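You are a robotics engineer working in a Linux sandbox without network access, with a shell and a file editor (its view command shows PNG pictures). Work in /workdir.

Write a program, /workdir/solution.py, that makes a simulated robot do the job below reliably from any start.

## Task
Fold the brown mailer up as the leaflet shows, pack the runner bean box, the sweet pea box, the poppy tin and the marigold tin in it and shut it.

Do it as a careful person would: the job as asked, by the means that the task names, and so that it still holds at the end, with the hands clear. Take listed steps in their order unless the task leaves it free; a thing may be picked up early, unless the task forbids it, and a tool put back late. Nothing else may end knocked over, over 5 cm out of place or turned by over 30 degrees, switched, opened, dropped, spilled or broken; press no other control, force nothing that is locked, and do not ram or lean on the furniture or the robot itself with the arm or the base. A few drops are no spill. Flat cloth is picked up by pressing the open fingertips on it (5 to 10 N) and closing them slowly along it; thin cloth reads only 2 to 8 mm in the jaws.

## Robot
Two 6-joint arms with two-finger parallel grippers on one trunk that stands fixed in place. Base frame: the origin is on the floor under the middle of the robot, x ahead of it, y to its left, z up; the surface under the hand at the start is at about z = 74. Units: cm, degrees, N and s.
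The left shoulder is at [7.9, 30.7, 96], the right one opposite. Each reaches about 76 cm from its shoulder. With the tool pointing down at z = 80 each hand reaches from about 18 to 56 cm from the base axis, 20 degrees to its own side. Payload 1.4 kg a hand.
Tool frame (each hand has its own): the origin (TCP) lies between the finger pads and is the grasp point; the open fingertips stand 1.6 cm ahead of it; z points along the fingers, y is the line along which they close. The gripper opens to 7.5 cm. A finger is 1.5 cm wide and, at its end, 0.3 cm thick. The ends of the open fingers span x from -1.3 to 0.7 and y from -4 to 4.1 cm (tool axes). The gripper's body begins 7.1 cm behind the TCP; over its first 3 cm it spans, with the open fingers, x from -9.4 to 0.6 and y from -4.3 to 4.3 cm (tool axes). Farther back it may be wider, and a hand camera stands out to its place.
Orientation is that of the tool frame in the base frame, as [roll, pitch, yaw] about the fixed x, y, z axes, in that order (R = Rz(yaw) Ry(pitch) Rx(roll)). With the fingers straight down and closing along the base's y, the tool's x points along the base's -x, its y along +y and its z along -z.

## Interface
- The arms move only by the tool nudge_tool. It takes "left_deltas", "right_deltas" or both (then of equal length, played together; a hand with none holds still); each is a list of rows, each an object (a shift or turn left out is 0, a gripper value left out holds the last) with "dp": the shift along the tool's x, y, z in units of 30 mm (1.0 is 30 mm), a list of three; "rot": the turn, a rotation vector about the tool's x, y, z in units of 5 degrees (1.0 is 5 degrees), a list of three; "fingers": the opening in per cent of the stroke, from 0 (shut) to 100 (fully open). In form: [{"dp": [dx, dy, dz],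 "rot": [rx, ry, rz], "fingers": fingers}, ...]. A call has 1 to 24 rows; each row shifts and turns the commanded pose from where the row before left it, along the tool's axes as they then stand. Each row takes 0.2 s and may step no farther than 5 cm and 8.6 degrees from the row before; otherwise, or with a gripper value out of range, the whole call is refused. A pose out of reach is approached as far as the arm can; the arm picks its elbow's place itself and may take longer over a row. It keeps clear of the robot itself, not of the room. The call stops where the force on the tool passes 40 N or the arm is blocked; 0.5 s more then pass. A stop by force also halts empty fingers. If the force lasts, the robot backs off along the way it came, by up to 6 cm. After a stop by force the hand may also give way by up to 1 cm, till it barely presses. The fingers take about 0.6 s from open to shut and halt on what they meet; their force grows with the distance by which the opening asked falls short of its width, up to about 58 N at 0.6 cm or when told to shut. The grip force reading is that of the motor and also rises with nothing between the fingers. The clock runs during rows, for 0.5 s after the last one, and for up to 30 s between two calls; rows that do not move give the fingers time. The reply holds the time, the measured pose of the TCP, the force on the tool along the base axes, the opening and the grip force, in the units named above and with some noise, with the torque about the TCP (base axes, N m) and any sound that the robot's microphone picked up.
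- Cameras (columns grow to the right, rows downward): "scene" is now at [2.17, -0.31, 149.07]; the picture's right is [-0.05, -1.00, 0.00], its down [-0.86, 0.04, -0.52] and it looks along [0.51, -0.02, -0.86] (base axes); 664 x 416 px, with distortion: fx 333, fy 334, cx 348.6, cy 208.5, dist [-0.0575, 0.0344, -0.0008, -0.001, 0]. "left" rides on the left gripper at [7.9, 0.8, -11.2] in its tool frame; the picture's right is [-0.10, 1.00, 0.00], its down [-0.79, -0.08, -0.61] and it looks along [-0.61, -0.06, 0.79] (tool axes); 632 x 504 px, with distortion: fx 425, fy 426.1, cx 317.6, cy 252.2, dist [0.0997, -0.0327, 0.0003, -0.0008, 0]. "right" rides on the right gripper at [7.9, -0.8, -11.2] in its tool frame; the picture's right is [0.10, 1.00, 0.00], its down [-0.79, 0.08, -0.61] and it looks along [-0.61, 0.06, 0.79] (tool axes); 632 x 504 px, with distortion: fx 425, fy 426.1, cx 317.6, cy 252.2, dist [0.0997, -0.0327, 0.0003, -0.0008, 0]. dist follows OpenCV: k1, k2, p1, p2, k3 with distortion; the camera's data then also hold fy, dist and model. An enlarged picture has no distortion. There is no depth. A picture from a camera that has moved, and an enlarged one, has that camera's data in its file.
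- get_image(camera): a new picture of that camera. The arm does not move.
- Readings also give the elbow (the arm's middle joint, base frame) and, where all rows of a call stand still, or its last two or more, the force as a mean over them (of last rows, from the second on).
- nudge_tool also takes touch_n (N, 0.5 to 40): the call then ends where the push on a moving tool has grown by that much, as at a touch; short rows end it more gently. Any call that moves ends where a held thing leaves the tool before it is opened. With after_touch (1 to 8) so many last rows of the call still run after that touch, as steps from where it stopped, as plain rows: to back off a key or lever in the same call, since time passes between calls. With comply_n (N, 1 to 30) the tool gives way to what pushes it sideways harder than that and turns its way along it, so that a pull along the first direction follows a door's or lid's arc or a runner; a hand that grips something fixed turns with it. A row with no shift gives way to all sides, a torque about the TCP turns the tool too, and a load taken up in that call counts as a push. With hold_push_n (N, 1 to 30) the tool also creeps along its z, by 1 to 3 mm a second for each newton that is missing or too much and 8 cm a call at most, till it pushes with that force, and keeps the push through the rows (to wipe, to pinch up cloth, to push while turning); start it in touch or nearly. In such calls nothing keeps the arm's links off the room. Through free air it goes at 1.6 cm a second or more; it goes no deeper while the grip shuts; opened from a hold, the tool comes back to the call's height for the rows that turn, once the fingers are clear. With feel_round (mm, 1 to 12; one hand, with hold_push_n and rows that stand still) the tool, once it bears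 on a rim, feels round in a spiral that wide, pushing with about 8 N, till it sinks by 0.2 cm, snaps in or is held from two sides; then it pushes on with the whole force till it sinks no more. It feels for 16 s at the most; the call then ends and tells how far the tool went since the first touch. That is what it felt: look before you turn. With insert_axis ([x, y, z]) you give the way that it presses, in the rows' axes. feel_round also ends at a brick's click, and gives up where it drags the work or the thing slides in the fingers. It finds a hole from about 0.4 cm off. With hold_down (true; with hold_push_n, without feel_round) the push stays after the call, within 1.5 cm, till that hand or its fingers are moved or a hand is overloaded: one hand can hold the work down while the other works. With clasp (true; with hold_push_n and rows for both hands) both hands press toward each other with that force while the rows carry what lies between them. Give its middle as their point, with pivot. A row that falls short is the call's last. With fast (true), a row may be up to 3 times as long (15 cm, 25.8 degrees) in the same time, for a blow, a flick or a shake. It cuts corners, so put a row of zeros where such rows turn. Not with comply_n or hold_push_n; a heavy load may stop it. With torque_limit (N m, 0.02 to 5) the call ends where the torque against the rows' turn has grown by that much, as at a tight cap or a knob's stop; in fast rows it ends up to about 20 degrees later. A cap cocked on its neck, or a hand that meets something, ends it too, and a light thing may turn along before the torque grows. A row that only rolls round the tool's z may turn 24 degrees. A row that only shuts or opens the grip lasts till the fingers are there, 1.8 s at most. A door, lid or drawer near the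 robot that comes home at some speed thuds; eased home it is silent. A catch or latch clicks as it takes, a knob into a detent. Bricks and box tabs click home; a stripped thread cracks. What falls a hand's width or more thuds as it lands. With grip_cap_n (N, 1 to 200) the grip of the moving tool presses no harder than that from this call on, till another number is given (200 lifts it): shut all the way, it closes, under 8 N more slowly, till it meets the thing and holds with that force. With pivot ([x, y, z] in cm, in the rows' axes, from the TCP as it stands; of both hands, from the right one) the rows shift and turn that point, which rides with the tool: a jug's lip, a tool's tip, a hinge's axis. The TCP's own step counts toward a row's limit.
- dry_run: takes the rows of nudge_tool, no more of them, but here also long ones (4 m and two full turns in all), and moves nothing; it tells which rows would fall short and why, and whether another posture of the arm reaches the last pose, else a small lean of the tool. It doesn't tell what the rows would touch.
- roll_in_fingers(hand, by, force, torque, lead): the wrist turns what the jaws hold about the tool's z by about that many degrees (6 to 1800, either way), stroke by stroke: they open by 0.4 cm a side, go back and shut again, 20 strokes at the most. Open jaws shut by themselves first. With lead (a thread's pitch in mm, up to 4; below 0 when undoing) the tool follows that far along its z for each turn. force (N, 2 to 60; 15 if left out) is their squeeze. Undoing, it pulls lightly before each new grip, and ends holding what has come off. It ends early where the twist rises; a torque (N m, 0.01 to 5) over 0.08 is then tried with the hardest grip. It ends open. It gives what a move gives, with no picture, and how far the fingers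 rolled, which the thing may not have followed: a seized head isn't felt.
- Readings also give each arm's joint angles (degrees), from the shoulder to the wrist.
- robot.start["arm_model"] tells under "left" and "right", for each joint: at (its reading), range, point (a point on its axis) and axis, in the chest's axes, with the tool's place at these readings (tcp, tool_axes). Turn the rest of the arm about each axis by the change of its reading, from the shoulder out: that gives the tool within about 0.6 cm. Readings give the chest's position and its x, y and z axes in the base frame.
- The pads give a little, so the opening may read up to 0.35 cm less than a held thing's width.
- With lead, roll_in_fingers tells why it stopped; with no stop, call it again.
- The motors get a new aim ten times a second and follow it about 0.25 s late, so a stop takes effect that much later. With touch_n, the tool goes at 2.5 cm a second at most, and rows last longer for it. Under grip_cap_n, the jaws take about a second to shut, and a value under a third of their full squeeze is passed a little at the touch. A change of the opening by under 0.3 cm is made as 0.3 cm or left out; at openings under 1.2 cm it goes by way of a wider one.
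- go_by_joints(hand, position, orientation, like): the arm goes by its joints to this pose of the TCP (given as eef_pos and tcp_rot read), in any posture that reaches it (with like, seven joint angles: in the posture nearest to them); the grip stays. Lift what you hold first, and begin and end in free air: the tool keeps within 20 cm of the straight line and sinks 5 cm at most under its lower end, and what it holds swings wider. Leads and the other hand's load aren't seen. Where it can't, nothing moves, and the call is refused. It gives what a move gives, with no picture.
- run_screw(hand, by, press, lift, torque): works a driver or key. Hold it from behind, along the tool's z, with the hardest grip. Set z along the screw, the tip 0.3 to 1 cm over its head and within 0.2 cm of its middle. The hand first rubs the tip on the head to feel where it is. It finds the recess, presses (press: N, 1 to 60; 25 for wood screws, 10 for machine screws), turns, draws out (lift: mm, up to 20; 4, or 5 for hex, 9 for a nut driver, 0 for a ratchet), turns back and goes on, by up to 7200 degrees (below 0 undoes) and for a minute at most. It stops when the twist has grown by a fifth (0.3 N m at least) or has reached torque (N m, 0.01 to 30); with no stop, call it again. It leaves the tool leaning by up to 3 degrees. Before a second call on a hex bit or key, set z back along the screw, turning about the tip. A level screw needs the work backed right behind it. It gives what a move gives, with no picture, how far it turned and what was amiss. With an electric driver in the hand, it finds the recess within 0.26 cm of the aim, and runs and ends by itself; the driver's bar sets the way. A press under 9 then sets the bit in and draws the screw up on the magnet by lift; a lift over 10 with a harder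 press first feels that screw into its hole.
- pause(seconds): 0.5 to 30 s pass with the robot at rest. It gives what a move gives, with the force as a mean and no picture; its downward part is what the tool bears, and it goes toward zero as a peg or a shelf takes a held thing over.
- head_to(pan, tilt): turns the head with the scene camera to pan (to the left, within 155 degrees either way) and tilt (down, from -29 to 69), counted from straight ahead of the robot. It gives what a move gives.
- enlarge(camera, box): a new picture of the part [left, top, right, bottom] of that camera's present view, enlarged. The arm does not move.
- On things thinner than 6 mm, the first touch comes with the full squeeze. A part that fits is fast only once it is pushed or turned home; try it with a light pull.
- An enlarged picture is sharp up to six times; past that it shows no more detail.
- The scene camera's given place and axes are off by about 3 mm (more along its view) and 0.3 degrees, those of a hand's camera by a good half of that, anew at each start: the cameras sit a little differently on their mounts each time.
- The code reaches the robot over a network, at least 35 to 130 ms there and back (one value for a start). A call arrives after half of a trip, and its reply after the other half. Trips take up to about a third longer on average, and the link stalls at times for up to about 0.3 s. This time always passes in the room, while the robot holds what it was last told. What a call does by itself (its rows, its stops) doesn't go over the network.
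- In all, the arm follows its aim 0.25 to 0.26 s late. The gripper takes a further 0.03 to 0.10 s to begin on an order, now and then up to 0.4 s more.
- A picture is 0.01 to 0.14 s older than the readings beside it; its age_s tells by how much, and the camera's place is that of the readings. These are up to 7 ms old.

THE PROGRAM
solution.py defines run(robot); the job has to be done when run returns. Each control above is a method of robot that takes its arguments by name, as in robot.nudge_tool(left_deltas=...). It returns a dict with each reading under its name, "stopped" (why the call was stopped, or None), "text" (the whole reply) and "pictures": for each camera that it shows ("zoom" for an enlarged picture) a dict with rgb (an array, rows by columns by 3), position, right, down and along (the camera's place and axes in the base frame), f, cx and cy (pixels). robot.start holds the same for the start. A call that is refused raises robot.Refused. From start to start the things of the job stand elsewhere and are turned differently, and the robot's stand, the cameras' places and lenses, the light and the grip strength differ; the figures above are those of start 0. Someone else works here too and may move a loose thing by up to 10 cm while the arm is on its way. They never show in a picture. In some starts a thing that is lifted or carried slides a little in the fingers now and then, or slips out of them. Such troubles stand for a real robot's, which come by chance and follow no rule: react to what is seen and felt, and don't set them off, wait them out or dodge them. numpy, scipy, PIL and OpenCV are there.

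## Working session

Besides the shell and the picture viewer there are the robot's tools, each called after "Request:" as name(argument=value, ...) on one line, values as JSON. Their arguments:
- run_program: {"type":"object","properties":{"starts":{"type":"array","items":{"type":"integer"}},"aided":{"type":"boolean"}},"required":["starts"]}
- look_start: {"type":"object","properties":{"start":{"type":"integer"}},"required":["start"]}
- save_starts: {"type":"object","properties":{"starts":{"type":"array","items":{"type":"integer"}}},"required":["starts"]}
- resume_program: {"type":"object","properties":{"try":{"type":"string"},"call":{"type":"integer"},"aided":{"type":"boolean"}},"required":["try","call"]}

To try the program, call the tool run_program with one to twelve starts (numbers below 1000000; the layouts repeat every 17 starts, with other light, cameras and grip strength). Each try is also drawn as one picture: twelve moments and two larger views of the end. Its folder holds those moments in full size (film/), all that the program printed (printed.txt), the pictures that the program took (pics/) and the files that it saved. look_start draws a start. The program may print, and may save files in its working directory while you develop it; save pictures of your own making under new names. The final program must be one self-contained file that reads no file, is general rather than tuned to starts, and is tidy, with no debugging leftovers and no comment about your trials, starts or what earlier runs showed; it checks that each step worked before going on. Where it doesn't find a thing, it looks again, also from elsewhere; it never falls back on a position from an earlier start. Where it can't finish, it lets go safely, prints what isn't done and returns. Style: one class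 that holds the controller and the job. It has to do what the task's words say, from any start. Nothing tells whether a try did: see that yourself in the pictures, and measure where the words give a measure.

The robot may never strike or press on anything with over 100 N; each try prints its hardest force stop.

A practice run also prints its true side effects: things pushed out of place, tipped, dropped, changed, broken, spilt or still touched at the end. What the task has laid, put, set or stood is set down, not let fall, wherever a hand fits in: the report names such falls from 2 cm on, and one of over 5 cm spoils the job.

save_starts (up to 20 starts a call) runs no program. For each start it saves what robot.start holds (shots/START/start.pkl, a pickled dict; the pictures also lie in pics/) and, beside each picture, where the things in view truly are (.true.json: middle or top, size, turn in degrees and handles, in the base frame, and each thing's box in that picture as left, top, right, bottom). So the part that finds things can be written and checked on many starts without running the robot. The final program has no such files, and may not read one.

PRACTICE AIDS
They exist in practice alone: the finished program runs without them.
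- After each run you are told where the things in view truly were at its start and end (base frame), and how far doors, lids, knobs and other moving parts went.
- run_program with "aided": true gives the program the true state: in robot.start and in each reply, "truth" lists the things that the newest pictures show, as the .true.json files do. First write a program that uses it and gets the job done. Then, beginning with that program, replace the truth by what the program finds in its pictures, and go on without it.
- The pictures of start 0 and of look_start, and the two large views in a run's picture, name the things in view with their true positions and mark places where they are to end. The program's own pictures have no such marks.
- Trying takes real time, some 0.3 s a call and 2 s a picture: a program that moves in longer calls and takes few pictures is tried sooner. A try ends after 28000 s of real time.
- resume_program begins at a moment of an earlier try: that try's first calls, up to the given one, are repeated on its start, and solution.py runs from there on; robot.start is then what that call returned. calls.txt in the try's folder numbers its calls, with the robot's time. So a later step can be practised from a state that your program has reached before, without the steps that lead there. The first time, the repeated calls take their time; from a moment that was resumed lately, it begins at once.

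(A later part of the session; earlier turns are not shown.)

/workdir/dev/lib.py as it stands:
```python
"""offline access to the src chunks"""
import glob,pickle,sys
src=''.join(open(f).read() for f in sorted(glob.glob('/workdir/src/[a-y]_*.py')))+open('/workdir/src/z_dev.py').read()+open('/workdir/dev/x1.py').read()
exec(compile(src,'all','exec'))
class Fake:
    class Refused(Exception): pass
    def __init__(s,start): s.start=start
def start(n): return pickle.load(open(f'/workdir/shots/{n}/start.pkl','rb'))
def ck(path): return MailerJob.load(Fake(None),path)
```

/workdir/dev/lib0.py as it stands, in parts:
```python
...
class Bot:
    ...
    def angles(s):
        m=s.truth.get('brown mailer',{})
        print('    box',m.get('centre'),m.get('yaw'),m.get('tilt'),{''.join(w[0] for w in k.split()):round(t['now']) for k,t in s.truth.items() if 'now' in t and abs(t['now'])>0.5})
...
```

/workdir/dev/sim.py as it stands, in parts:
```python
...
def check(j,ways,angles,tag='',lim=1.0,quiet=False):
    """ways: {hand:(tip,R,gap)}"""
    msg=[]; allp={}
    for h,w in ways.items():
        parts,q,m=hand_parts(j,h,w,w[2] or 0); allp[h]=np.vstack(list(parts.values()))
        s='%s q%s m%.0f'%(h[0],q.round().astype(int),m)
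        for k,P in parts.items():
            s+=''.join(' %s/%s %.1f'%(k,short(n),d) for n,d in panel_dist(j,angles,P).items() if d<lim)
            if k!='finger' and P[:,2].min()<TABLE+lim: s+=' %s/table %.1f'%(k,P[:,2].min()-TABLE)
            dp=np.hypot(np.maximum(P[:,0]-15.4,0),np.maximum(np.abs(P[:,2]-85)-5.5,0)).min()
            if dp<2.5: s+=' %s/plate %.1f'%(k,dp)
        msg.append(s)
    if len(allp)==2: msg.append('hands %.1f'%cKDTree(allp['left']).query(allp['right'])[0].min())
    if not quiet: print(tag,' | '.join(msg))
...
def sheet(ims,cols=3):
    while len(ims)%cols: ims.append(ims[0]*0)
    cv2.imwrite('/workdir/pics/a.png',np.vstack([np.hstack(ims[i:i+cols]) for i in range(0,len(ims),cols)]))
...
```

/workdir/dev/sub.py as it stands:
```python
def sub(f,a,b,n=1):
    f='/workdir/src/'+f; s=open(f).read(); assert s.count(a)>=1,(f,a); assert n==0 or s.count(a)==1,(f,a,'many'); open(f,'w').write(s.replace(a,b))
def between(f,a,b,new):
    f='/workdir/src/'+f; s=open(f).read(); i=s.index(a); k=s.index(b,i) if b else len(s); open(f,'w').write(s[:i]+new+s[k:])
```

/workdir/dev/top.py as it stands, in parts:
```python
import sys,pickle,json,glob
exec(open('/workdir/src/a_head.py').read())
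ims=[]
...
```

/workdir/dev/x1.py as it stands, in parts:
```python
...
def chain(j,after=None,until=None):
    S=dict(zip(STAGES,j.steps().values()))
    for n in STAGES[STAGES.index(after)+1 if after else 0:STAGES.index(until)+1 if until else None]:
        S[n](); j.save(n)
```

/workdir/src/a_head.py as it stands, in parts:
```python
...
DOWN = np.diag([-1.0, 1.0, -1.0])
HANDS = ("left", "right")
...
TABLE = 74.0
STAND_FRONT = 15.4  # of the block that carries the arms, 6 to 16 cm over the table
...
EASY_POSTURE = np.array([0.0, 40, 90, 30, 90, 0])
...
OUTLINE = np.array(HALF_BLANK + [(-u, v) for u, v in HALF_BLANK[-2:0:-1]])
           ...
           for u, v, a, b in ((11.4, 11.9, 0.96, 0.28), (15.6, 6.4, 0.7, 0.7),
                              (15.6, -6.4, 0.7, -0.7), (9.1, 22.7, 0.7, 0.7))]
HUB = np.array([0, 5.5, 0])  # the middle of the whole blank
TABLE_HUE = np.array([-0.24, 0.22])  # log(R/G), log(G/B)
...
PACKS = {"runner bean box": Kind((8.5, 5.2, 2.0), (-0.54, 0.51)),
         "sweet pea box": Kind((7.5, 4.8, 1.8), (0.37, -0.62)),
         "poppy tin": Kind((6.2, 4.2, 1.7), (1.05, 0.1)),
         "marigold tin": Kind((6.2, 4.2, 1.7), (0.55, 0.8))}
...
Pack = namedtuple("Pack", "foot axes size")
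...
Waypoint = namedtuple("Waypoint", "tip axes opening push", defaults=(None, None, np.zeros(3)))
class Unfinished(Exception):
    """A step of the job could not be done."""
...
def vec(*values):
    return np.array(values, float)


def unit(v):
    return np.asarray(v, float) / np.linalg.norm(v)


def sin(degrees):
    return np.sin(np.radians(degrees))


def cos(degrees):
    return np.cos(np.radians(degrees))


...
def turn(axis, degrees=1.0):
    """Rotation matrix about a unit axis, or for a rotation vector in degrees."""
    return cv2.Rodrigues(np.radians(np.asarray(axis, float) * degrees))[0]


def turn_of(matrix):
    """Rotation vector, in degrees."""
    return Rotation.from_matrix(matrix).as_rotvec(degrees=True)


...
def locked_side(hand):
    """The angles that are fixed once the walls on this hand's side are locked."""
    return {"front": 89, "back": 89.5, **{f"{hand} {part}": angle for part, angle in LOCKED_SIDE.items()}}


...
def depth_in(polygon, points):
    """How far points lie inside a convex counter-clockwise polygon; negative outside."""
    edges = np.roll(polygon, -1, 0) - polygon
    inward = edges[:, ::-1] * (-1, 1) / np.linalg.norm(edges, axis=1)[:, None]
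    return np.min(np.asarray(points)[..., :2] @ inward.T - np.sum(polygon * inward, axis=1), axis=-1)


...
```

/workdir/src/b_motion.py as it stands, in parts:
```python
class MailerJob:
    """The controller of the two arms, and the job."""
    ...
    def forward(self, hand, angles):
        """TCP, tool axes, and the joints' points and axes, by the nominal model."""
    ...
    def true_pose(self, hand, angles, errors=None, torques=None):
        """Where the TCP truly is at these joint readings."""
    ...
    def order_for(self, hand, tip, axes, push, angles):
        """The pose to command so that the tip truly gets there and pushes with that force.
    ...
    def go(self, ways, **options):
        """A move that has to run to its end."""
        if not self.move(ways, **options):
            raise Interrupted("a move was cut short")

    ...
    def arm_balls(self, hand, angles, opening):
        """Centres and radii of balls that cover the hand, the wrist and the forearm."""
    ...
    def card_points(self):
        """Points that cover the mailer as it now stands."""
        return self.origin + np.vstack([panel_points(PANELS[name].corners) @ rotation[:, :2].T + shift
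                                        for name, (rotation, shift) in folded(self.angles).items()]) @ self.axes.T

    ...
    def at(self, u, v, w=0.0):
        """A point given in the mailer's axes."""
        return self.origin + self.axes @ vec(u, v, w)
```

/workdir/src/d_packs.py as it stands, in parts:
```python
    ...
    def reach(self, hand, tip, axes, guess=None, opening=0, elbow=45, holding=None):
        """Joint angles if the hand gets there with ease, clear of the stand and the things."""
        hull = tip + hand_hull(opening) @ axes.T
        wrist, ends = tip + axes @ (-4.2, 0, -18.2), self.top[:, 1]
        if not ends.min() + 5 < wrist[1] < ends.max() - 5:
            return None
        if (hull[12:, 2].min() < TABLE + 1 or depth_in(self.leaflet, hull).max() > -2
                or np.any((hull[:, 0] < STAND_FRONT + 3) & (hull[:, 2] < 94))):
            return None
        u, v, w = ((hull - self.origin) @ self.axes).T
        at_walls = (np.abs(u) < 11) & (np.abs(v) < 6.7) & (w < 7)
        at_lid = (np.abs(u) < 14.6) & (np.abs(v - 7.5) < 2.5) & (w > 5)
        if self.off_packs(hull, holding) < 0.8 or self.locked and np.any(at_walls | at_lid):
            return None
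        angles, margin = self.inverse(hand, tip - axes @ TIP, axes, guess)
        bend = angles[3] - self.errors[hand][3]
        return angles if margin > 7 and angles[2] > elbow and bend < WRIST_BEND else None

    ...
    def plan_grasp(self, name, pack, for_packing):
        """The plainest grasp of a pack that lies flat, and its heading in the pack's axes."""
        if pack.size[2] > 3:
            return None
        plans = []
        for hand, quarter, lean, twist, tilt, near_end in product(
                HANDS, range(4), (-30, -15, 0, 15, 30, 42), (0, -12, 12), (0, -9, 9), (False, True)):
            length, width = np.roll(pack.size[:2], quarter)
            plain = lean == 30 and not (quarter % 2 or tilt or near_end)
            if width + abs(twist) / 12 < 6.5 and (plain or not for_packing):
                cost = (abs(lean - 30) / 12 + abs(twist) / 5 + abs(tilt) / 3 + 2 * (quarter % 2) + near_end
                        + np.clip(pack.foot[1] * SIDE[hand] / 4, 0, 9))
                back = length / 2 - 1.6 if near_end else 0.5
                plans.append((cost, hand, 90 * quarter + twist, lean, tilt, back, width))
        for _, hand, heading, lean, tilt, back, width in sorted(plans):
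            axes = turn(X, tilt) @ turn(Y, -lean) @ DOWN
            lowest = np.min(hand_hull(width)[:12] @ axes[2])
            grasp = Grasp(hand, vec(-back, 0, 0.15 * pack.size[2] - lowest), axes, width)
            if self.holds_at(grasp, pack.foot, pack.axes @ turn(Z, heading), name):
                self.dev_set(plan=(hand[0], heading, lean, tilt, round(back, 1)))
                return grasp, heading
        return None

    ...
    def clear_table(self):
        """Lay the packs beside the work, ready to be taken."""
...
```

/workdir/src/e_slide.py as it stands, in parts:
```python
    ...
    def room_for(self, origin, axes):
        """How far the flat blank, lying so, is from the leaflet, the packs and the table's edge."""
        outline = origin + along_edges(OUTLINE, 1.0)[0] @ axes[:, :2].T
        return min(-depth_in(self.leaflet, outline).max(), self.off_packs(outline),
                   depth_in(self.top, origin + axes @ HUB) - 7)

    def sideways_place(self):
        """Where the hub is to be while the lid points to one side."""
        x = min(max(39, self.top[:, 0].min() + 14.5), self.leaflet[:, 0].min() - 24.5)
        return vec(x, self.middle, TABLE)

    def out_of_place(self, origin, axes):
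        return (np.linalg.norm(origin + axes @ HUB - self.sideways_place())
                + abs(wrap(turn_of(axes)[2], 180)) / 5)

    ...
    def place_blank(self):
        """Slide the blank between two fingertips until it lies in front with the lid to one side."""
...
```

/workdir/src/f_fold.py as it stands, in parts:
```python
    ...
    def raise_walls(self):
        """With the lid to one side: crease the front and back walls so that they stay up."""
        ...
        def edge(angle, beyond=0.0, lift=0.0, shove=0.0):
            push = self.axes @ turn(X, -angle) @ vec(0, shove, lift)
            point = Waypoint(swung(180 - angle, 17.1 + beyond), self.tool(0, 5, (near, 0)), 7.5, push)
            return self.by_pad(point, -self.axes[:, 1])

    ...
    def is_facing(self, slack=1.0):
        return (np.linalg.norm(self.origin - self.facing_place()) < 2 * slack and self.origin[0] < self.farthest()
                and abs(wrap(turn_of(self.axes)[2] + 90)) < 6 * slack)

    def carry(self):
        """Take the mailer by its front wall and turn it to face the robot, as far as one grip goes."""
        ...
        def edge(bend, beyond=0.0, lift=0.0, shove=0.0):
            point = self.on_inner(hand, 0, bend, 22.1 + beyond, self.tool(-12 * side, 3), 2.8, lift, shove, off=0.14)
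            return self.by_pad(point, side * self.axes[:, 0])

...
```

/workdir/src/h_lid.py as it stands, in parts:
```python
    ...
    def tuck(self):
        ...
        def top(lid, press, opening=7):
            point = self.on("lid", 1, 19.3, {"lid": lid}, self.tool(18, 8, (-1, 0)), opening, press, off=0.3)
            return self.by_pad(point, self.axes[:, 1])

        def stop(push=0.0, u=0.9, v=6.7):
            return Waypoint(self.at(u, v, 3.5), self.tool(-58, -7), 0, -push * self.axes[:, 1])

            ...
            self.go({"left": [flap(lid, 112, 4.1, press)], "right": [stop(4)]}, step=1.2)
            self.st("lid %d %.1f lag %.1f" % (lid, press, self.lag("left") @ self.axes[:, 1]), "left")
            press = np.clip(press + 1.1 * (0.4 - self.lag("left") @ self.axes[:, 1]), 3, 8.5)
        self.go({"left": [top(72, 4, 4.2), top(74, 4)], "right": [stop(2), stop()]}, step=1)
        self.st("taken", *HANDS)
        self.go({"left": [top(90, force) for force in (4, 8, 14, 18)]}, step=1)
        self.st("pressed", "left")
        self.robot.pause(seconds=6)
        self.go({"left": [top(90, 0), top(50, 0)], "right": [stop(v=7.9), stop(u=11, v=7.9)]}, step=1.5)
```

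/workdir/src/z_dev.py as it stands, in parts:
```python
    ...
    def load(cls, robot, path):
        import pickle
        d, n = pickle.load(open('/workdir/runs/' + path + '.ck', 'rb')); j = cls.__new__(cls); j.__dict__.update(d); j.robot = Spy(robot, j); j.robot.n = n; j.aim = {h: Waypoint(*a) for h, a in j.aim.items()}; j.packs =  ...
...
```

View /workdir/runs/091_start55/end.png

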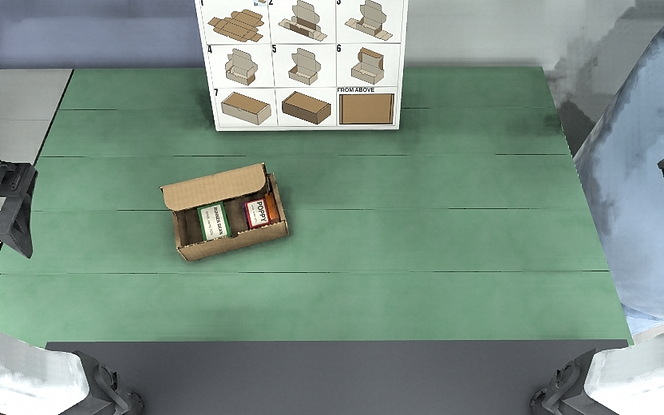

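```bash
cd /workdir; python3 - <<'E'
exec(open('/workdir/dev/sub.py').read())
sub('h_lid.py','''        self.go({"left": [top(90, 0), top(50, 0)], "right": [stop(v=7.9), stop(u=11, v=7.9)]}, step=1.5)''','''        self.go({"left": [top(90, 0), top(50, 0), (self.at(0, -4, 23), None)],
                 "right": [stop(v=7.9), stop(u=11, v=7.9)]}, step=1.5)''')
E
cat > /tmp/l1.py <<'E'
exec(open('/workdir/dev/sim.py').read())
import json,re
seen={}
for p in sorted(glob.glob('runs/08[89]_start*/clear.ck')):
    s=int(p.split('start')[1].split('/')[0])%17
    if s in seen: continue
    j=ck(p[5:-3]); seen[s]=j
for s in sorted(seen):
    j=seen[s]; T={t['name']:t for t in json.load(open(glob.glob(f'/workdir/shots/{s}/pics/*scene*.true.json')[0]))['things']}
    lo,hi=j.top.min(0),j.top.max(0); cy=(lo[1]+hi[1])/2; x0=hi[0]-75
    m=T['brown mailer']; hub=vec(*m['centre'])+turn(Z,m['yaw'])@HUB
    f=lambda c:'%3.0f,%3.0f'%(c[0]-x0,c[1]-cy)
    print('%2d near %.0f far %.0f cy %3.0f w %.0f | leaf %s | hub %s yaw %4.0f |'%(s,lo[0],hi[0],cy,hi[1]-lo[1],f((j.leaflet[:,0].min(),j.leaflet[:,1].mean())),f(hub),m['yaw']),' | '.join(f(T[k]['centre']) if k in T else '-' for k in PACKS))
E
python3 /tmp/l1.py
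```

```text
 0 near 27 far 97 cy  -3 w 118 | leaf  54,  1 | hub  28,-13 yaw   89 |  26, 18 |  15, 38 |  16,-35 |  26,-43
 1 near 28 far 98 cy  12 w 119 | leaf  55,  3 | hub  22, -5 yaw   14 |  34, 36 |  20, 40 |  22,-33 |  41,-25
 2 near 18 far 87 cy  -8 w 118 | leaf  52,  0 | hub  26, -2 yaw  -87 |  39, 40 |  35, 18 |  28,-36 |  36,-20
 3 near 18 far 88 cy   3 w 120 | leaf  55,  3 | hub  28, -2 yaw   15 |  32, 29 |  11, 32 |  23,-28 |  16,-40
 4 near 18 far 88 cy   7 w 119 | leaf  54,  2 | hub  33, -1 yaw -134 |  35, 39 |  15, 41 |  44,-35 |  24,-27
 5 near 22 far 93 cy   7 w 120 | leaf  54, -5 | hub  29,  8 yaw  -32 |  32, 38 |  16, 35 |  34,-35 |  33,-23
 6 near 28 far 100 cy  -2 w 121 | leaf  54,  2 | hub  27, -3 yaw -104 |  36, 27 |  13, 29 |  34,-38 |  26,-27
 7 near 22 far 93 cy  -7 w 120 | leaf  54, -0 | hub  30, -3 yaw -161 |  23, 22 |  26, 35 |  21,-39 |  17,-26
 8 near 23 far 93 cy  -4 w 120 | leaf  48,  8 | hub  27, -2 yaw  -82 |  33, 22 |  13, 42 |  26,-40 |  43,-39
 9 near 18 far 88 cy  -3 w 120 | leaf  48,-10 | hub  23,  2 yaw  -99 |  19, 39 |  35, 21 |  26,-30 |  26,-19
10 near 22 far 93 cy   8 w 120 | leaf  52,  8 | hub  22, -6 yaw  100 |  23, 27 |  37, 35 |  16,-33 |  37,-33
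11 near 32 far 103 cy  -8 w 120 | leaf  54, -5 | hub  22, -9 yaw  109 | - |  13, 19 |  36,-40 |  23,-32
12 near 28 far 98 cy   7 w 118 | leaf  48, 11 | hub  23, -5 yaw  -98 |  36, 19 |  16, 27 |  21,-32 |  34,-31
13 near 18 far 83 cy   7 w 120 | leaf  50, 22 | hub  24,  1 yaw -123 |  35, 37 |  23, 35 |  33,-31 |  15,-39
14 near 22 far 93 cy  -8 w 120 | leaf  54, -3 | hub  22, -6 yaw   13 |  41, 17 |  29, 34 |  26,-42 |  19,-31
15 near 19 far 88 cy   8 w 120 | leaf  54,  6 | hub  21,  8 yaw   88 |  21, 47 |  14, 36 |  17,-31 |  44,-23
16 near 22 far 92 cy   8 w 120 | leaf  52, -2 | hub  19,  3 yaw   59 |  46, 27 |  28, 29 |  36,-28 |  15,-27
```

```bash
cd /workdir; cat > dev/rand.py <<'E'
"""kinematic trial of the planners on random layouts: rand.py first last"""
exec(open('/workdir/dev/sim.py').read())
import time,inspect
rect=lambda a,b,c,d: np.array([(a,c),(b,c),(b,d),(a,d)],float)
class K(MailerJob):
    def log(s,*a): s.lines.append(' '.join(map(str,a)))
    def st(s,*a): pass
    sl=st
    def way_to(s,hand,tip,axes,opening=None): return [Waypoint(tip,axes,opening)]
    def park(s): pass
    def move(s,ways,**o):
        for h,w in ways.items():
            for p in w:
                p=Waypoint(*p); a=s.aim[h]; s.aim[h]=p=p._replace(tip=a.tip if p.tip is None else p.tip,axes=a.axes if p.axes is None else p.axes)
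                if s.watch:
                    (tcp,ax),q=s.order_for(h,p.tip,p.axes,np.zeros(3),EASY_POSTURE); lo,hi=s.chain[h]['range'].T
                    c,r=s.arm_balls(h,q,0); dev=np.linalg.norm(turn_of(s.true_pose(h,q)[1].T@p.axes)); miss=np.linalg.norm(s.forward(h,q)[0]-tcp)
                    foot=s.leaflet[:,0].min(); y0,y1=s.leaf_y
                    board=np.hypot((foot-c[:,0])*cos(25)+(c[:,2]-TABLE)*sin(25),np.maximum(0,np.maximum(y0-c[:,1],c[:,1]-y1)))-r
                    packs=min([np.linalg.norm(np.maximum(np.abs((c-k.foot-k.size[2]/2*Z)@k.axes)-k.size/2,0),axis=1).__sub__(r).min() for k in s.packs.values()],default=9)
                    for k,v in dict(margin=min((q-lo).min(),(hi-q).min()),lean=-dev,miss=-miss,stand=(np.hypot(np.maximum(c[:,0]-STAND_FRONT,0),np.maximum(np.abs(c[:,2]-85)-5.5,0))-r).min(),board=board.min(),packs=packs).items():
                        s.worst[s.watch,k]=min(v,s.worst.get((s.watch,k),99))
        return True
    def find_packs(s,names): return True
    def take(s,*a): return True
    def set_down(s,g,way): s.count['stage']+=1
    def draw_back(s,*a): pass
    def rake(s,name):
        MailerJob.rake(s,name); s.count['rake']+=1; p=s.packs[name]; sh=s.chain[HANDS[int(p.foot[1]<0)]]['point'][0]
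        s.packs[name]=p._replace(foot=p.foot-7*unit((p.foot-sh)*(1,1,0)))
    def plan_slide(s,sh):
        s.last=MailerJob.plan_slide(s,sh); return s.last
    def find_blank(s):
        _,k,n,way=s.last; s.count['slide']+=1
        a,b=[way[-1][h] for h in HANDS]; f=lambda p:p.tip*(1,1,0)+TABLE*Z
        d,e=f(a)-f(b),n[0][0]-n[1][0]; s.axes=turn(Z,np.degrees(np.arctan2(d[1],d[0])-np.arctan2(e[1],e[0]))); s.origin=f(a)-s.axes@n[0][0]
    def lift_edge(s,hand,edge,angles,shove): s.move({hand:[edge(a) for a in (0,*angles)]})
    def tip(s,h,pose=None): return (vec(0,0,90),DOWN) if hasattr(s,'watch') else MailerJob.tip(s,h,pose)
    def look(s,*a): pass
def make(seed):
    r=np.random.default_rng(seed); j=K(Fake(start(0))); j.robot.pause=lambda **k:None; j.lines=[]; j.watch=None; j.worst={}; j.count=dict(stage=0,rake=0,slide=0)
    x0=r.choice([13,18,18,23,23,28,28,33]); cy=r.choice([-8,-3,3,8,12]); j.top=rect(max(x0,18),x0+70,cy-60,cy+60); j.middle=cy/2
    lx=x0+r.choice([44,48,49,49,50]); ly=cy+np.clip(r.normal(2,8),-12,22); j.leaf_y=ly-21,ly+21
    j.leaflet=np.array([(lx,ly-21),(x0+67,(ly-21)*1.17),(x0+67,(ly+21)*1.17),(lx,ly+21)])
    while True:
        j.axes=turn(Z,r.uniform(-180,180)); j.origin=vec(x0+r.uniform(13,29),cy+r.uniform(-13,9),TABLE)-j.axes@HUB
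        o=j.origin+OUTLINE@j.axes[:,:2].T
        if o[:,0].min()>x0-3 and depth_in(j.leaflet,o).max()<-.5: break
    card=KDTree(j.card_points())
    for k,(name,kind) in enumerate(PACKS.items()):
        while True:
            f=vec(x0+r.uniform(6,42),cy+(1 if k<2 else -1)*r.uniform(17,47),TABLE)
            if card.query(f)[0]>5 and all(np.linalg.norm(f-p.foot)>10.5 for p in j.packs.values()) and depth_in(j.leaflet,f)<-6 and np.hypot(f[0]-8,abs(f[1])-30)<68: break
        j.packs[name]=Pack(f,turn(Z,r.uniform(0,360)),vec(*kind.size))
    j.tag='%3d x0 %d cy %3d leaf %d hub %.0f,%.0f yaw %.0f'%(seed,x0,cy,lx,*(j.origin+j.axes@HUB)[:2],turn_of(j.axes)[2]); return j
def trial(seed):
    j=make(seed); t=time.time(); res='ok'
    try:
        j.clear_table(); j.watch='slide'; j.place_blank(); j.count['off']=round(j.out_of_place(j.origin,j.axes),1)
        j.watch='walls'; j.raise_walls(); j.watch='carry'
        for n in range(7):
            if j.is_facing(): break
            j.carry()
        else: raise Unfinished('carry')
        j.count['carry']=n; j.watch=None; j.locked=list(HANDS); j.angles.update({**locked_side('left'),**locked_side('right')}); j.clear_table()
    except Unfinished as e: res='FAIL '+str(e)
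    lim=dict(margin=2,lean=-12,miss=-.3,stand=.5,board=1,packs=.3)
    bad=' '.join('%s/%s %.1f'%(*k,v) for k,v in j.worst.items() if v<lim[k[1]])
    return j,'%s | %s | %s | %s'%(j.tag,res,' '.join('%s%s'%(k[:2],v) for k,v in j.count.items()),bad)
if __name__=='__main__' and len(sys.argv)>2:
    for seed in range(int(sys.argv[1]),int(sys.argv[2])): print(trial(seed)[1],flush=True)
E
export OMP_NUM_THREADS=1; (timeout 540 python3 dev/rand.py 0 100 > /tmp/r0.txt 2>&1 &) ; timeout 540 python3 dev/rand.py 100 200 > /tmp/r1.txt 2>&1; cat /tmp/r0.txt /tmp/r1.txt > /tmp/r.txt; wc -l /tmp/r.txt; grep -c "| ok" /tmp/r.txt; grep -v "| ok" /tmp/r.txt | head -40
```

```text
193 /tmp/r.txt
169
  0 x0 28 cy   8 leaf 77 hub 54,15 yaw -174 | FAIL the flat mailer could not be slid into place | st3 ra0 sl0 | 
 23 x0 13 cy   8 leaf 62 hub 36,14 yaw -139 | FAIL the runner bean box is out of reach | st2 ra0 sl0 | 
 27 x0 13 cy   8 leaf 61 hub 32,-1 yaw 160 | FAIL the flat mailer could not be slid into place | st2 ra0 sl0 | 
 34 x0 13 cy  -8 leaf 57 hub 34,-4 yaw 54 | FAIL the flat mailer could not be slid into place | st2 ra0 sl2 | 
 35 x0 13 cy  -3 leaf 63 hub 41,2 yaw -17 | FAIL the sweet pea box is out of reach | st2 ra0 sl0 | 
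 52 x0 33 cy   8 leaf 81 hub 55,16 yaw -178 | FAIL the flat mailer could not be slid into place | st3 ra0 sl0 | 
 69 x0 13 cy   3 leaf 62 hub 34,8 yaw 85 | FAIL the poppy tin is out of reach | st1 ra0 sl0 | 
 71 x0 33 cy  -3 leaf 82 hub 59,-8 yaw -166 | FAIL the flat mailer could not be slid into place | st4 ra2 sl0 | 
 79 x0 13 cy  12 leaf 63 hub 34,13 yaw 44 | FAIL the sweet pea box is out of reach | st1 ra0 sl0 | 
 85 x0 28 cy  -8 leaf 78 hub 55,-4 yaw -8 | FAIL the flat mailer could not be slid into place | st3 ra0 sl0 | 
 87 x0 23 cy   3 leaf 67 hub 45,-5 yaw 74 | FAIL the flat mailer could not be slid into place | st3 ra0 sl1 | 
100 x0 28 cy  12 leaf 72 hub 49,21 yaw 98 | FAIL there is no room for the sweet pea box | st0 ra0 sl0 | 
107 x0 13 cy   8 leaf 63 hub 34,-3 yaw 85 | FAIL the flat mailer could not be slid into place | st2 ra0 sl2 | 
123 x0 13 cy   8 leaf 62 hub 30,13 yaw 152 | FAIL the poppy tin is out of reach | st3 ra0 sl0 | 
142 x0 13 cy  -8 leaf 62 hub 30,-13 yaw -98 | FAIL the marigold tin is out of reach | st2 ra0 sl0 | 
147 x0 13 cy  12 leaf 62 hub 37,8 yaw -144 | FAIL the sweet pea box is out of reach | st3 ra0 sl0 | 
148 x0 13 cy   8 leaf 62 hub 36,17 yaw 52 | FAIL the sweet pea box is out of reach | st2 ra0 sl0 | 
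157 x0 13 cy  -3 leaf 63 hub 31,4 yaw -110 | FAIL the runner bean box is out of reach | st1 ra0 sl0 | 
160 x0 13 cy   3 leaf 61 hub 36,-2 yaw 51 | FAIL the flat mailer could not be slid into place | st4 ra0 sl2 | 
168 x0 23 cy  -3 leaf 67 hub 46,-8 yaw 110 | FAIL the flat mailer could not be slid into place | st2 ra0 sl1 | 
179 x0 33 cy  12 leaf 77 hub 51,19 yaw 33 | FAIL the flat mailer could not be slid into place | st2 ra0 sl1 | 
186 x0 13 cy   3 leaf 57 hub 36,11 yaw 80 | FAIL the flat mailer could not be slid into place | st3 ra0 sl1 | 
194 x0 33 cy  12 leaf 81 hub 53,20 yaw -7 | FAIL the flat mailer could not be slid into place | st3 ra0 sl0 | 
195 x0 18 cy  -8 leaf 62 hub 36,-5 yaw 136 | FAIL the flat mailer could not be slid into place | st4 ra0 sl2 | 
```

```bash
cd /workdir; grep "| ok" /tmp/r.txt | grep -v "| $" | wc -l;  grep "| ok" /tmp/r.txt | grep -v "| $" | cut -d'|' -f4 | tr ' ' '\n' | grep / | sort | uniq -c; grep "| ok" /tmp/r.txt | grep -v "| $" | sed 's/| ok//' | awk 'NR%3==0' | head -40
```

```text
0
```

```bash
cd /workdir; grep "| ok" /tmp/r.txt | head -5; cat > /tmp/r2.py <<'E'
exec(open('/workdir/dev/rand.py').read())
for s in (1,2): j,t=trial(s); print(t,{k:round(v,1) for k,v in j.worst.items()})
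E
python3 /tmp/r2.py
```

```text
  1 x0 23 cy   3 leaf 72 hub 41,-1 yaw 162 | ok | st3 ra0 sl1 of1.0 ca2 | 
  2 x0 28 cy  -3 leaf 72 hub 51,0 yaw -147 | ok | st4 ra0 sl1 of0.5 ca2 | 
  3 x0 28 cy  -8 leaf 72 hub 50,-5 yaw -25 | ok | st1 ra0 sl1 of0.5 ca2 | 
  4 x0 28 cy  12 leaf 78 hub 51,7 yaw -151 | ok | st3 ra0 sl1 of0.5 ca2 | 
  5 x0 28 cy  12 leaf 72 hub 47,10 yaw 124 | ok | st3 ra0 sl1 of0.8 ca2 | 
  1 x0 23 cy   3 leaf 72 hub 41,-1 yaw 162 | ok | st3 ra0 sl1 of1.0 ca2 |  {('slide', 'margin'): np.float64(7.5), ('slide', 'lean'): np.float64(-0.0), ('slide', 'miss'): np.float64(-0.0), ('slide', 'stand'): np.float64(3.8), ('slide', 'board'): np.float64(18.0), ('slide', 'packs'): np.float64(11.6), ('walls', 'margin'): np.float64(19.6), ('walls', 'lean'): np.float64(-0.0), ('walls', 'miss'): np.float64(-0.0), ('walls', 'stand'): np.float64(7.9), ('walls', 'board'): np.float64(24.9), ('walls', 'packs'): np.float64(0.6), ('carry', 'margin'): np.float64(8.0), ('carry', 'lean'): np.float64(-0.0), ('carry', 'miss'): np.float64(-0.0), ('carry', 'stand'): np.float64(12.1), ('carry', 'board'): np.float64(21.9), ('carry', 'packs'): np.float64(22.3)}
  2 x0 28 cy  -3 leaf 72 hub 51,0 yaw -147 | ok | st4 ra0 sl1 of0.5 ca2 |  {('slide', 'margin'): np.float64(27.9), ('slide', 'lean'): np.float64(-0.0), ('slide', 'miss'): np.float64(-0.0), ('slide', 'stand'): np.float64(8.2), ('slide', 'board'): np.float64(10.0), ('slide', 'packs'): np.float64(15.1), ('walls', 'margin'): np.float64(19.7), ('walls', 'lean'): np.float64(-0.0), ('walls', 'miss'): np.float64(-0.0), ('walls', 'stand'): np.float64(12.2), ('walls', 'board'): np.float64(21.9), ('walls', 'packs'): np.float64(3.2), ('carry', 'margin'): np.float64(14.8), ('carry', 'lean'): np.float64(-0.0), ('carry', 'miss'): np.float64(-0.0),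 ('carry', 'stand'): np.float64(12.7), ('carry', 'board'): np.float64(20.4), ('carry', 'packs'): np.float64(24.3)}
```

```bash
cd /workdir; cat > dev/rplot.py <<'E'
_a=__import__('sys').argv[1:]; __import__('sys').argv[1:]=[]
exec(open('/workdir/dev/rand.py').read())
def plot(j0,j,t,s=3.3):
    im=np.full((int(100*s),int(150*s),3),255,np.uint8); px=lambda P:(np.c_[75-np.asarray(P)[:,1],105-np.asarray(P)[:,0]]*s).astype(np.int32)
    cv2.polylines(im,[px(j.top)],True,(0,140,0)); cv2.polylines(im,[px(j.leaflet)],True,(0,0,0)); cv2.polylines(im,[px(rect(5,15.4,-40,40))],True,(90,90,90),2)
    for k,col in ((j0,(200,200,200)),(j,(30,90,160))):
        cv2.polylines(im,[px(k.origin+OUTLINE@k.axes[:,:2].T)],True,col)
        for p in k.packs.values(): cv2.polylines(im,[px(p.foot+np.array([(a,b,0) for a,b in((-.5,-.5),(.5,-.5),(.5,.5),(-.5,.5))])*p.size@p.axes.T)],True,col,2)
    cv2.circle(im,tuple(map(int,px([j.sideways_place()])[0])),3,(0,0,255),-1)
    cv2.putText(im,t[:4]+t.split('|')[1][5:45],(3,14),0,.45,(0,0,0)); return im
ims=[]
for seed in map(int,_a):
    j,t=trial(seed); ims.append(plot(make(seed),j,t)); print(t.split('|')[0],t.split('|')[2],'oop %.1f room %.1f'%(j.out_of_place(j.origin,j.axes),j.room_for(j.origin,j.axes)) if 'slid' in t else [(p.foot[:2].round(),round(turn_of(p.axes)[2])%180) for n,p in j.packs.items() if n in t])
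sheet(ims,4)
E
python3 dev/rplot.py 0 27 34 52 71 85 87 107 160 168 179 186 194 195 100 23; python3 - <<'E'
import cv2,shutil; shutil.copy('/workdir/pics/a.png','/workdir/pics/b.png')
E
python3 dev/rplot.py 35 69 79 123 142 147 148 157
```

```text
  0 x0 28 cy   8 leaf 77 hub 54,15 yaw -174   st3 ra0 sl0  oop 17.2 room 1.0
 27 x0 13 cy   8 leaf 61 hub 32,-1 yaw 160   st2 ra0 sl0  oop 10.5 room 4.3
 34 x0 13 cy  -8 leaf 57 hub 34,-4 yaw 54   st2 ra0 sl2  oop 7.6 room 2.0
 52 x0 33 cy   8 leaf 81 hub 55,16 yaw -178   st3 ra0 sl0  oop 14.8 room 4.1
 71 x0 33 cy  -3 leaf 82 hub 59,-8 yaw -166   st4 ra2 sl0  oop 15.8 room 1.8
 85 x0 28 cy  -8 leaf 78 hub 55,-4 yaw -8   st3 ra0 sl0  oop 14.2 room 1.1
 87 x0 23 cy   3 leaf 67 hub 45,-5 yaw 74   st3 ra0 sl1  oop 5.7 room 6.0
107 x0 13 cy   8 leaf 63 hub 34,-3 yaw 85   st2 ra0 sl2  oop 6.7 room 4.1
160 x0 13 cy   3 leaf 61 hub 36,-2 yaw 51   st4 ra0 sl2  oop 4.4 room 2.2
168 x0 23 cy  -3 leaf 67 hub 46,-8 yaw 110   st2 ra0 sl1  oop 5.6 room 5.9
179 x0 33 cy  12 leaf 77 hub 51,19 yaw 33   st2 ra0 sl1  oop 4.8 room 5.1
186 x0 13 cy   3 leaf 57 hub 36,11 yaw 80   st3 ra0 sl1  oop 10.1 room 2.3
194 x0 33 cy  12 leaf 81 hub 53,20 yaw -7   st3 ra0 sl0  oop 16.6 room 2.5
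195 x0 18 cy  -8 leaf 62 hub 36,-5 yaw 136   st4 ra0 sl2  oop 6.5 room 3.8
100 x0 28 cy  12 leaf 72 hub 49,21 yaw 98   st0 ra0 sl0  [(array([35., 54.]), 26)]
 23 x0 13 cy   8 leaf 62 hub 36,14 yaw -139   st2 ra0 sl0  [(array([21., 39.]), 109)]
 35 x0 13 cy  -3 leaf 63 hub 41,2 yaw -17   st2 ra0 sl0  [(array([19., 15.]), 10)]
 69 x0 13 cy   3 leaf 62 hub 34,8 yaw 85   st1 ra0 sl0  [(array([ 19., -42.]), 116)]
 79 x0 13 cy  12 leaf 63 hub 34,13 yaw 44   st1 ra0 sl0  [(array([21., 49.]), 153)]
123 x0 13 cy   8 leaf 62 hub 30,13 yaw 152   st3 ra0 sl0  [(array([ 20., -23.]), 82)]
142 x0 13 cy  -8 leaf 62 hub 30,-13 yaw -98   st2 ra0 sl0  [(array([ 21., -50.]), 159)]
147 x0 13 cy  12 leaf 62 hub 37,8 yaw -144   st3 ra0 sl0  [(array([19., 29.]), 23)]
148 x0 13 cy   8 leaf 62 hub 36,17 yaw 52   st2 ra0 sl0  [(array([22., 53.]), 174)]
157 x0 13 cy  -3 leaf 63 hub 31,4 yaw -110   st1 ra0 sl0  [(array([20., 36.]), 130)]
```

View /workdir/pics/b.png

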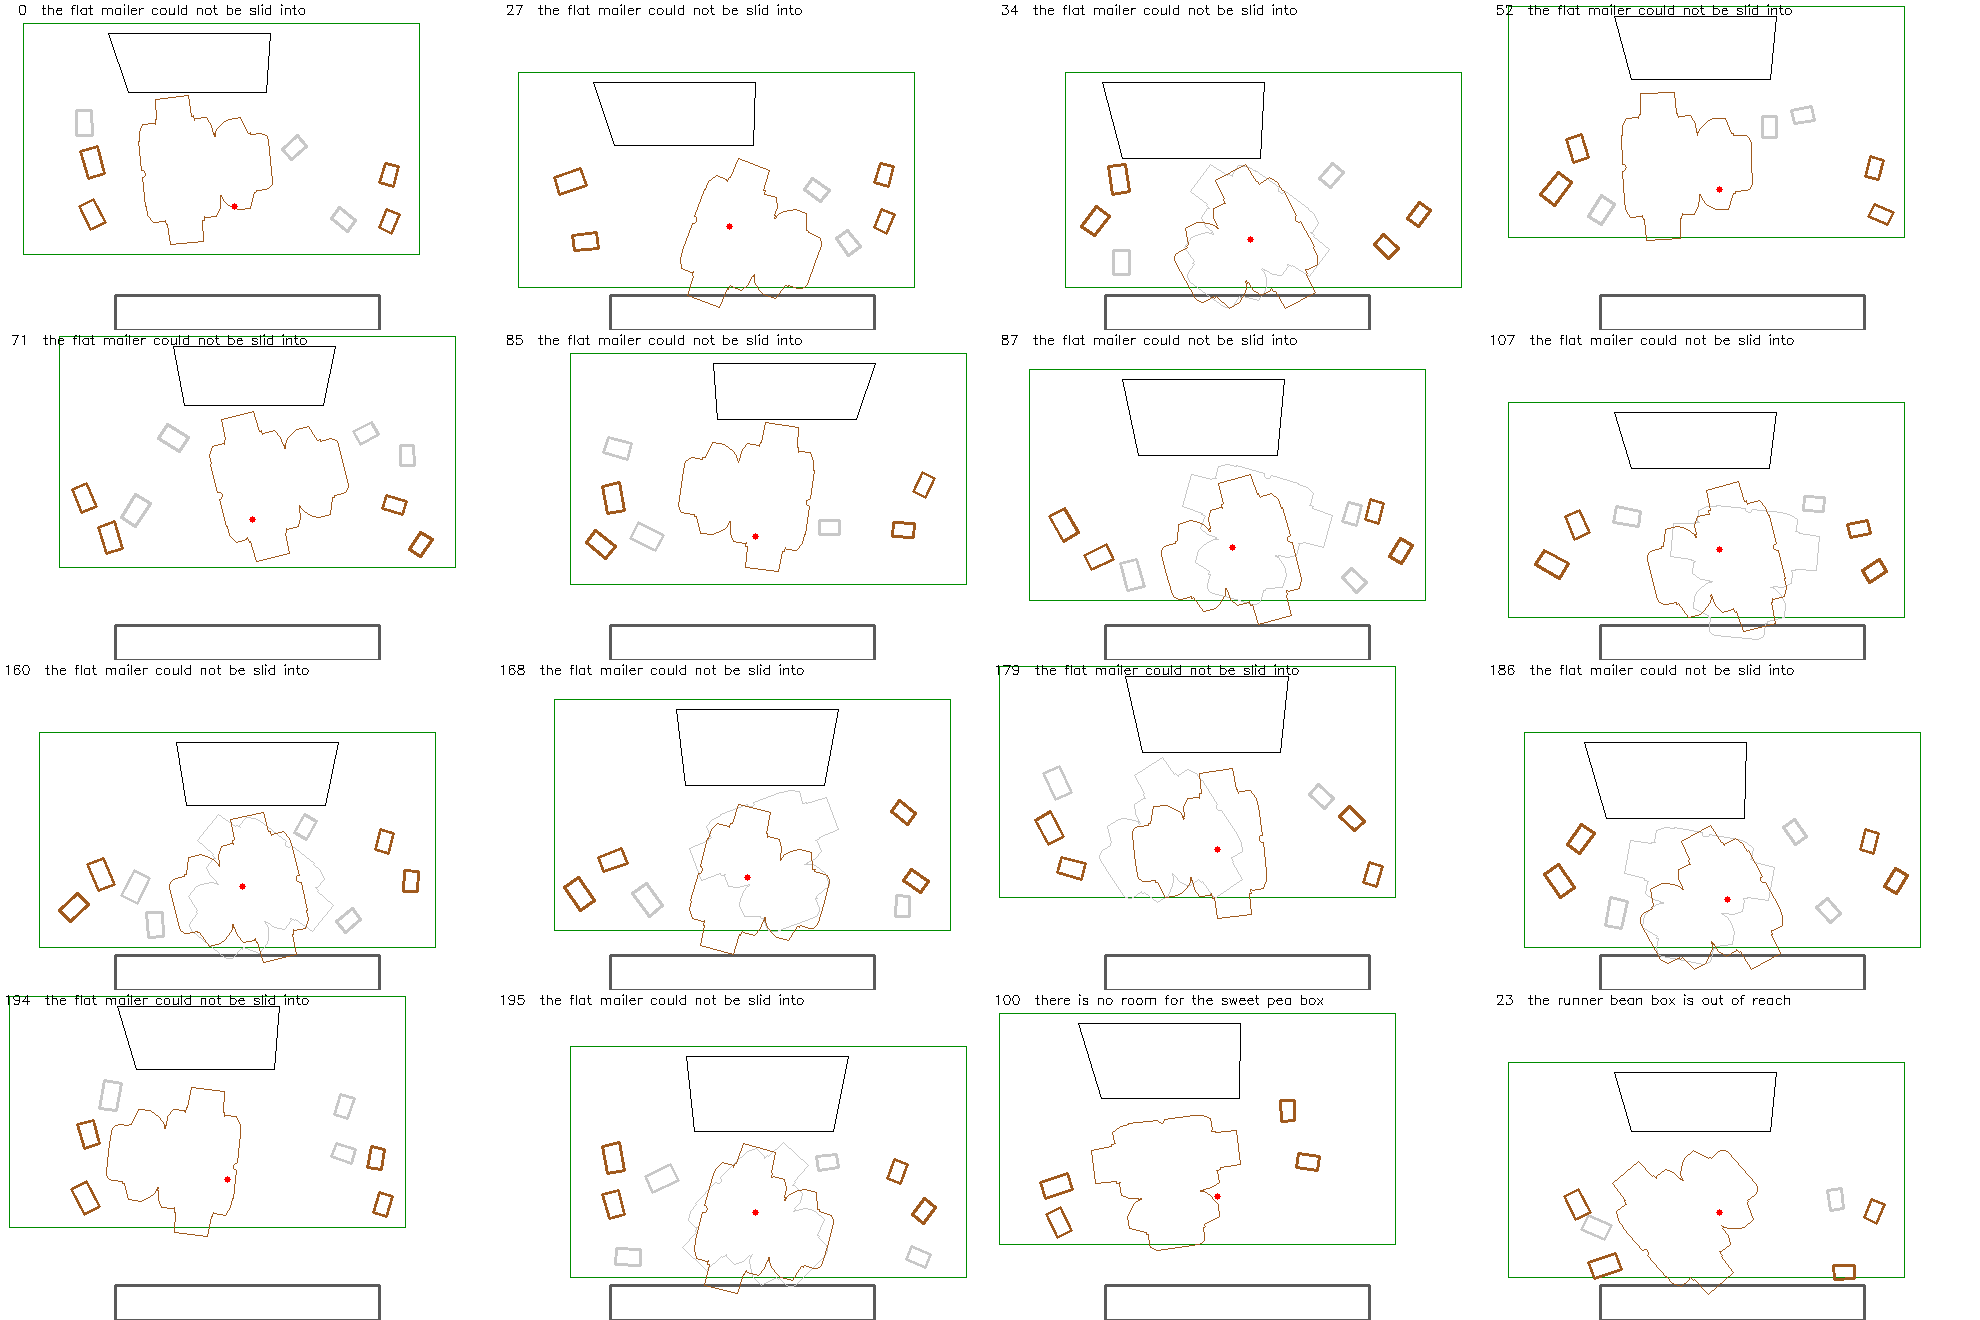

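```bash
cd /workdir; python3 - <<'E'
exec(open('/workdir/dev/sub.py').read())
sub('a_head.py','''                              (15.6, -6.4, 0.7, -0.7), (9.1, 22.7, 0.7, 0.7))]
''','''                              (15.6, -6.4, 0.7, -0.7), (9.1, 22.7, 0.7, 0.7))] + [(-10.9 * Y, -Y)]
''')
E
cat > /tmp/r2.py <<'E'
exec(open('/workdir/dev/rand.py').read())
for s in (0,27,34,52,71,85,87,107,160,168,179,186,194,195): j,t=trial(s); print(t)
E
python3 /tmp/r2.py; cat > /tmp/r3.py <<'E'
exec(open('/workdir/dev/rand.py').read())
j=make(23); j.leaflet=j.leaflet+30
for name in ('runner bean box','poppy tin'):
  print(name)
  for x in (19,21,23,25):
    row=[]
    for y in (10,20,30,40,50,57):
        n=''
        for yaw in range(0,180,20):
            j.packs={name:Pack(vec(x,y,TABLE),turn(Z,yaw),vec(*PACKS[name].size))}
            n+='#' if j.plan_grasp(name,j.packs[name],False) else '.'
        row.append(n)
    print(x,' '.join(row))
E
python3 /tmp/r3.py
```

```text
  0 x0 28 cy   8 leaf 77 hub 54,15 yaw -174 | ok | st3 ra0 sl1 of0.0 ca2 | 
 27 x0 13 cy   8 leaf 61 hub 32,-1 yaw 160 | ok | st2 ra0 sl1 of0.0 ca2 | 
 34 x0 13 cy  -8 leaf 57 hub 34,-4 yaw 54 | ok | st2 ra0 sl3 of0.0 ca2 | 
 52 x0 33 cy   8 leaf 81 hub 55,16 yaw -178 | ok | st3 ra0 sl1 of0.0 ca2 | 
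 71 x0 33 cy  -3 leaf 82 hub 59,-8 yaw -166 | ok | st4 ra2 sl1 of0.0 ca2 | 
 85 x0 28 cy  -8 leaf 78 hub 55,-4 yaw -8 | ok | st3 ra0 sl1 of0.0 ca2 | 
 87 x0 23 cy   3 leaf 67 hub 45,-5 yaw 74 | ok | st3 ra0 sl2 of0.0 ca2 | 
107 x0 13 cy   8 leaf 63 hub 34,-3 yaw 85 | ok | st2 ra0 sl2 of0.0 ca2 | 
160 x0 13 cy   3 leaf 61 hub 36,-2 yaw 51 | ok | st4 ra0 sl2 of0.0 ca2 | 
168 x0 23 cy  -3 leaf 67 hub 46,-8 yaw 110 | ok | st2 ra0 sl2 of0.0 ca2 | 
179 x0 33 cy  12 leaf 77 hub 51,19 yaw 33 | ok | st2 ra0 sl2 of0.6 ca2 | 
186 x0 13 cy   3 leaf 57 hub 36,11 yaw 80 | ok | st3 ra0 sl2 of0.0 ca2 | 
194 x0 33 cy  12 leaf 81 hub 53,20 yaw -7 | ok | st3 ra0 sl1 of0.0 ca2 | 
195 x0 18 cy  -8 leaf 62 hub 36,-5 yaw 136 | ok | st4 ra0 sl2 of0.0 ca2 | 
runner bean box
19 .......#. ........# ......... ......... ......... .........
21 ..#...### #.....### ......... ......... .......#. ......###
23 ######### ######### ######### ######### ######### ###..####
25 ######### ######### ######### ######### ######### #########
poppy tin
19 ......... ......... ......... ......... ......... .........
21 ...#...## .......## ......... ......... ......... .......#.
23 ######### ######### ######### ######### ######### #########
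25 ######### ######### ######### ######### ######### #########
```

```bash
cd /workdir; python3 - <<'E'
exec(open('/workdir/dev/sub.py').read())
f='d_packs.py'
sub(f,'''        for hand, quarter, lean, twist, tilt, near_end in product(
                HANDS, range(4), (-30, -15, 0, 15, 30, 42), (0, -12, 12), (0, -9, 9), (False, True)):''','''        for hand, quarter, lean, twist, tilt, end in product(
                HANDS, range(4), (-42, -30, -15, 0, 15, 30, 42), (0, -12, 12), (0, -9, 9), (0, 1, -1)):''')
sub(f,'or tilt or near_end)','or tilt or end)')
sub(f,'2 * (quarter % 2) + near_end','2 * (quarter % 2) + abs(end)')
sub(f,'back = length / 2 - 1.6 if near_end else 0.5','back = end * (length / 2 - 1.6) or 0.5')
sub(f,'''np.any((hull[:, 0] < STAND_FRONT + 3) & (hull[:, 2] < 94))''','''np.any((hull[:, 0] < STAND_FRONT + 2.2) & (np.abs(hull[:, 2] - 85.5) < 7.5))''')
E
time python3 /tmp/r3.py
```

```text
runner bean box
19 ####..### ####..### ####..### ####..### ####..### ###...###
21 ######### ######### ######### ######### ####.#### ###..####
23 ######### ######### ######### ######### ######### #########
25 ######### ######### ######### ######### ######### #########
poppy tin
19 ###....## ###....## ###....## ###....## ###....## ###....##
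21 ######### ######### ######### ######### ######### #########
23 ######### ######### ######### ######### ######### #########
25 ######### ######### ######### ######### ######### #########
real	0m18.745s
user	0m18.898s
sys	0m0.044s
```

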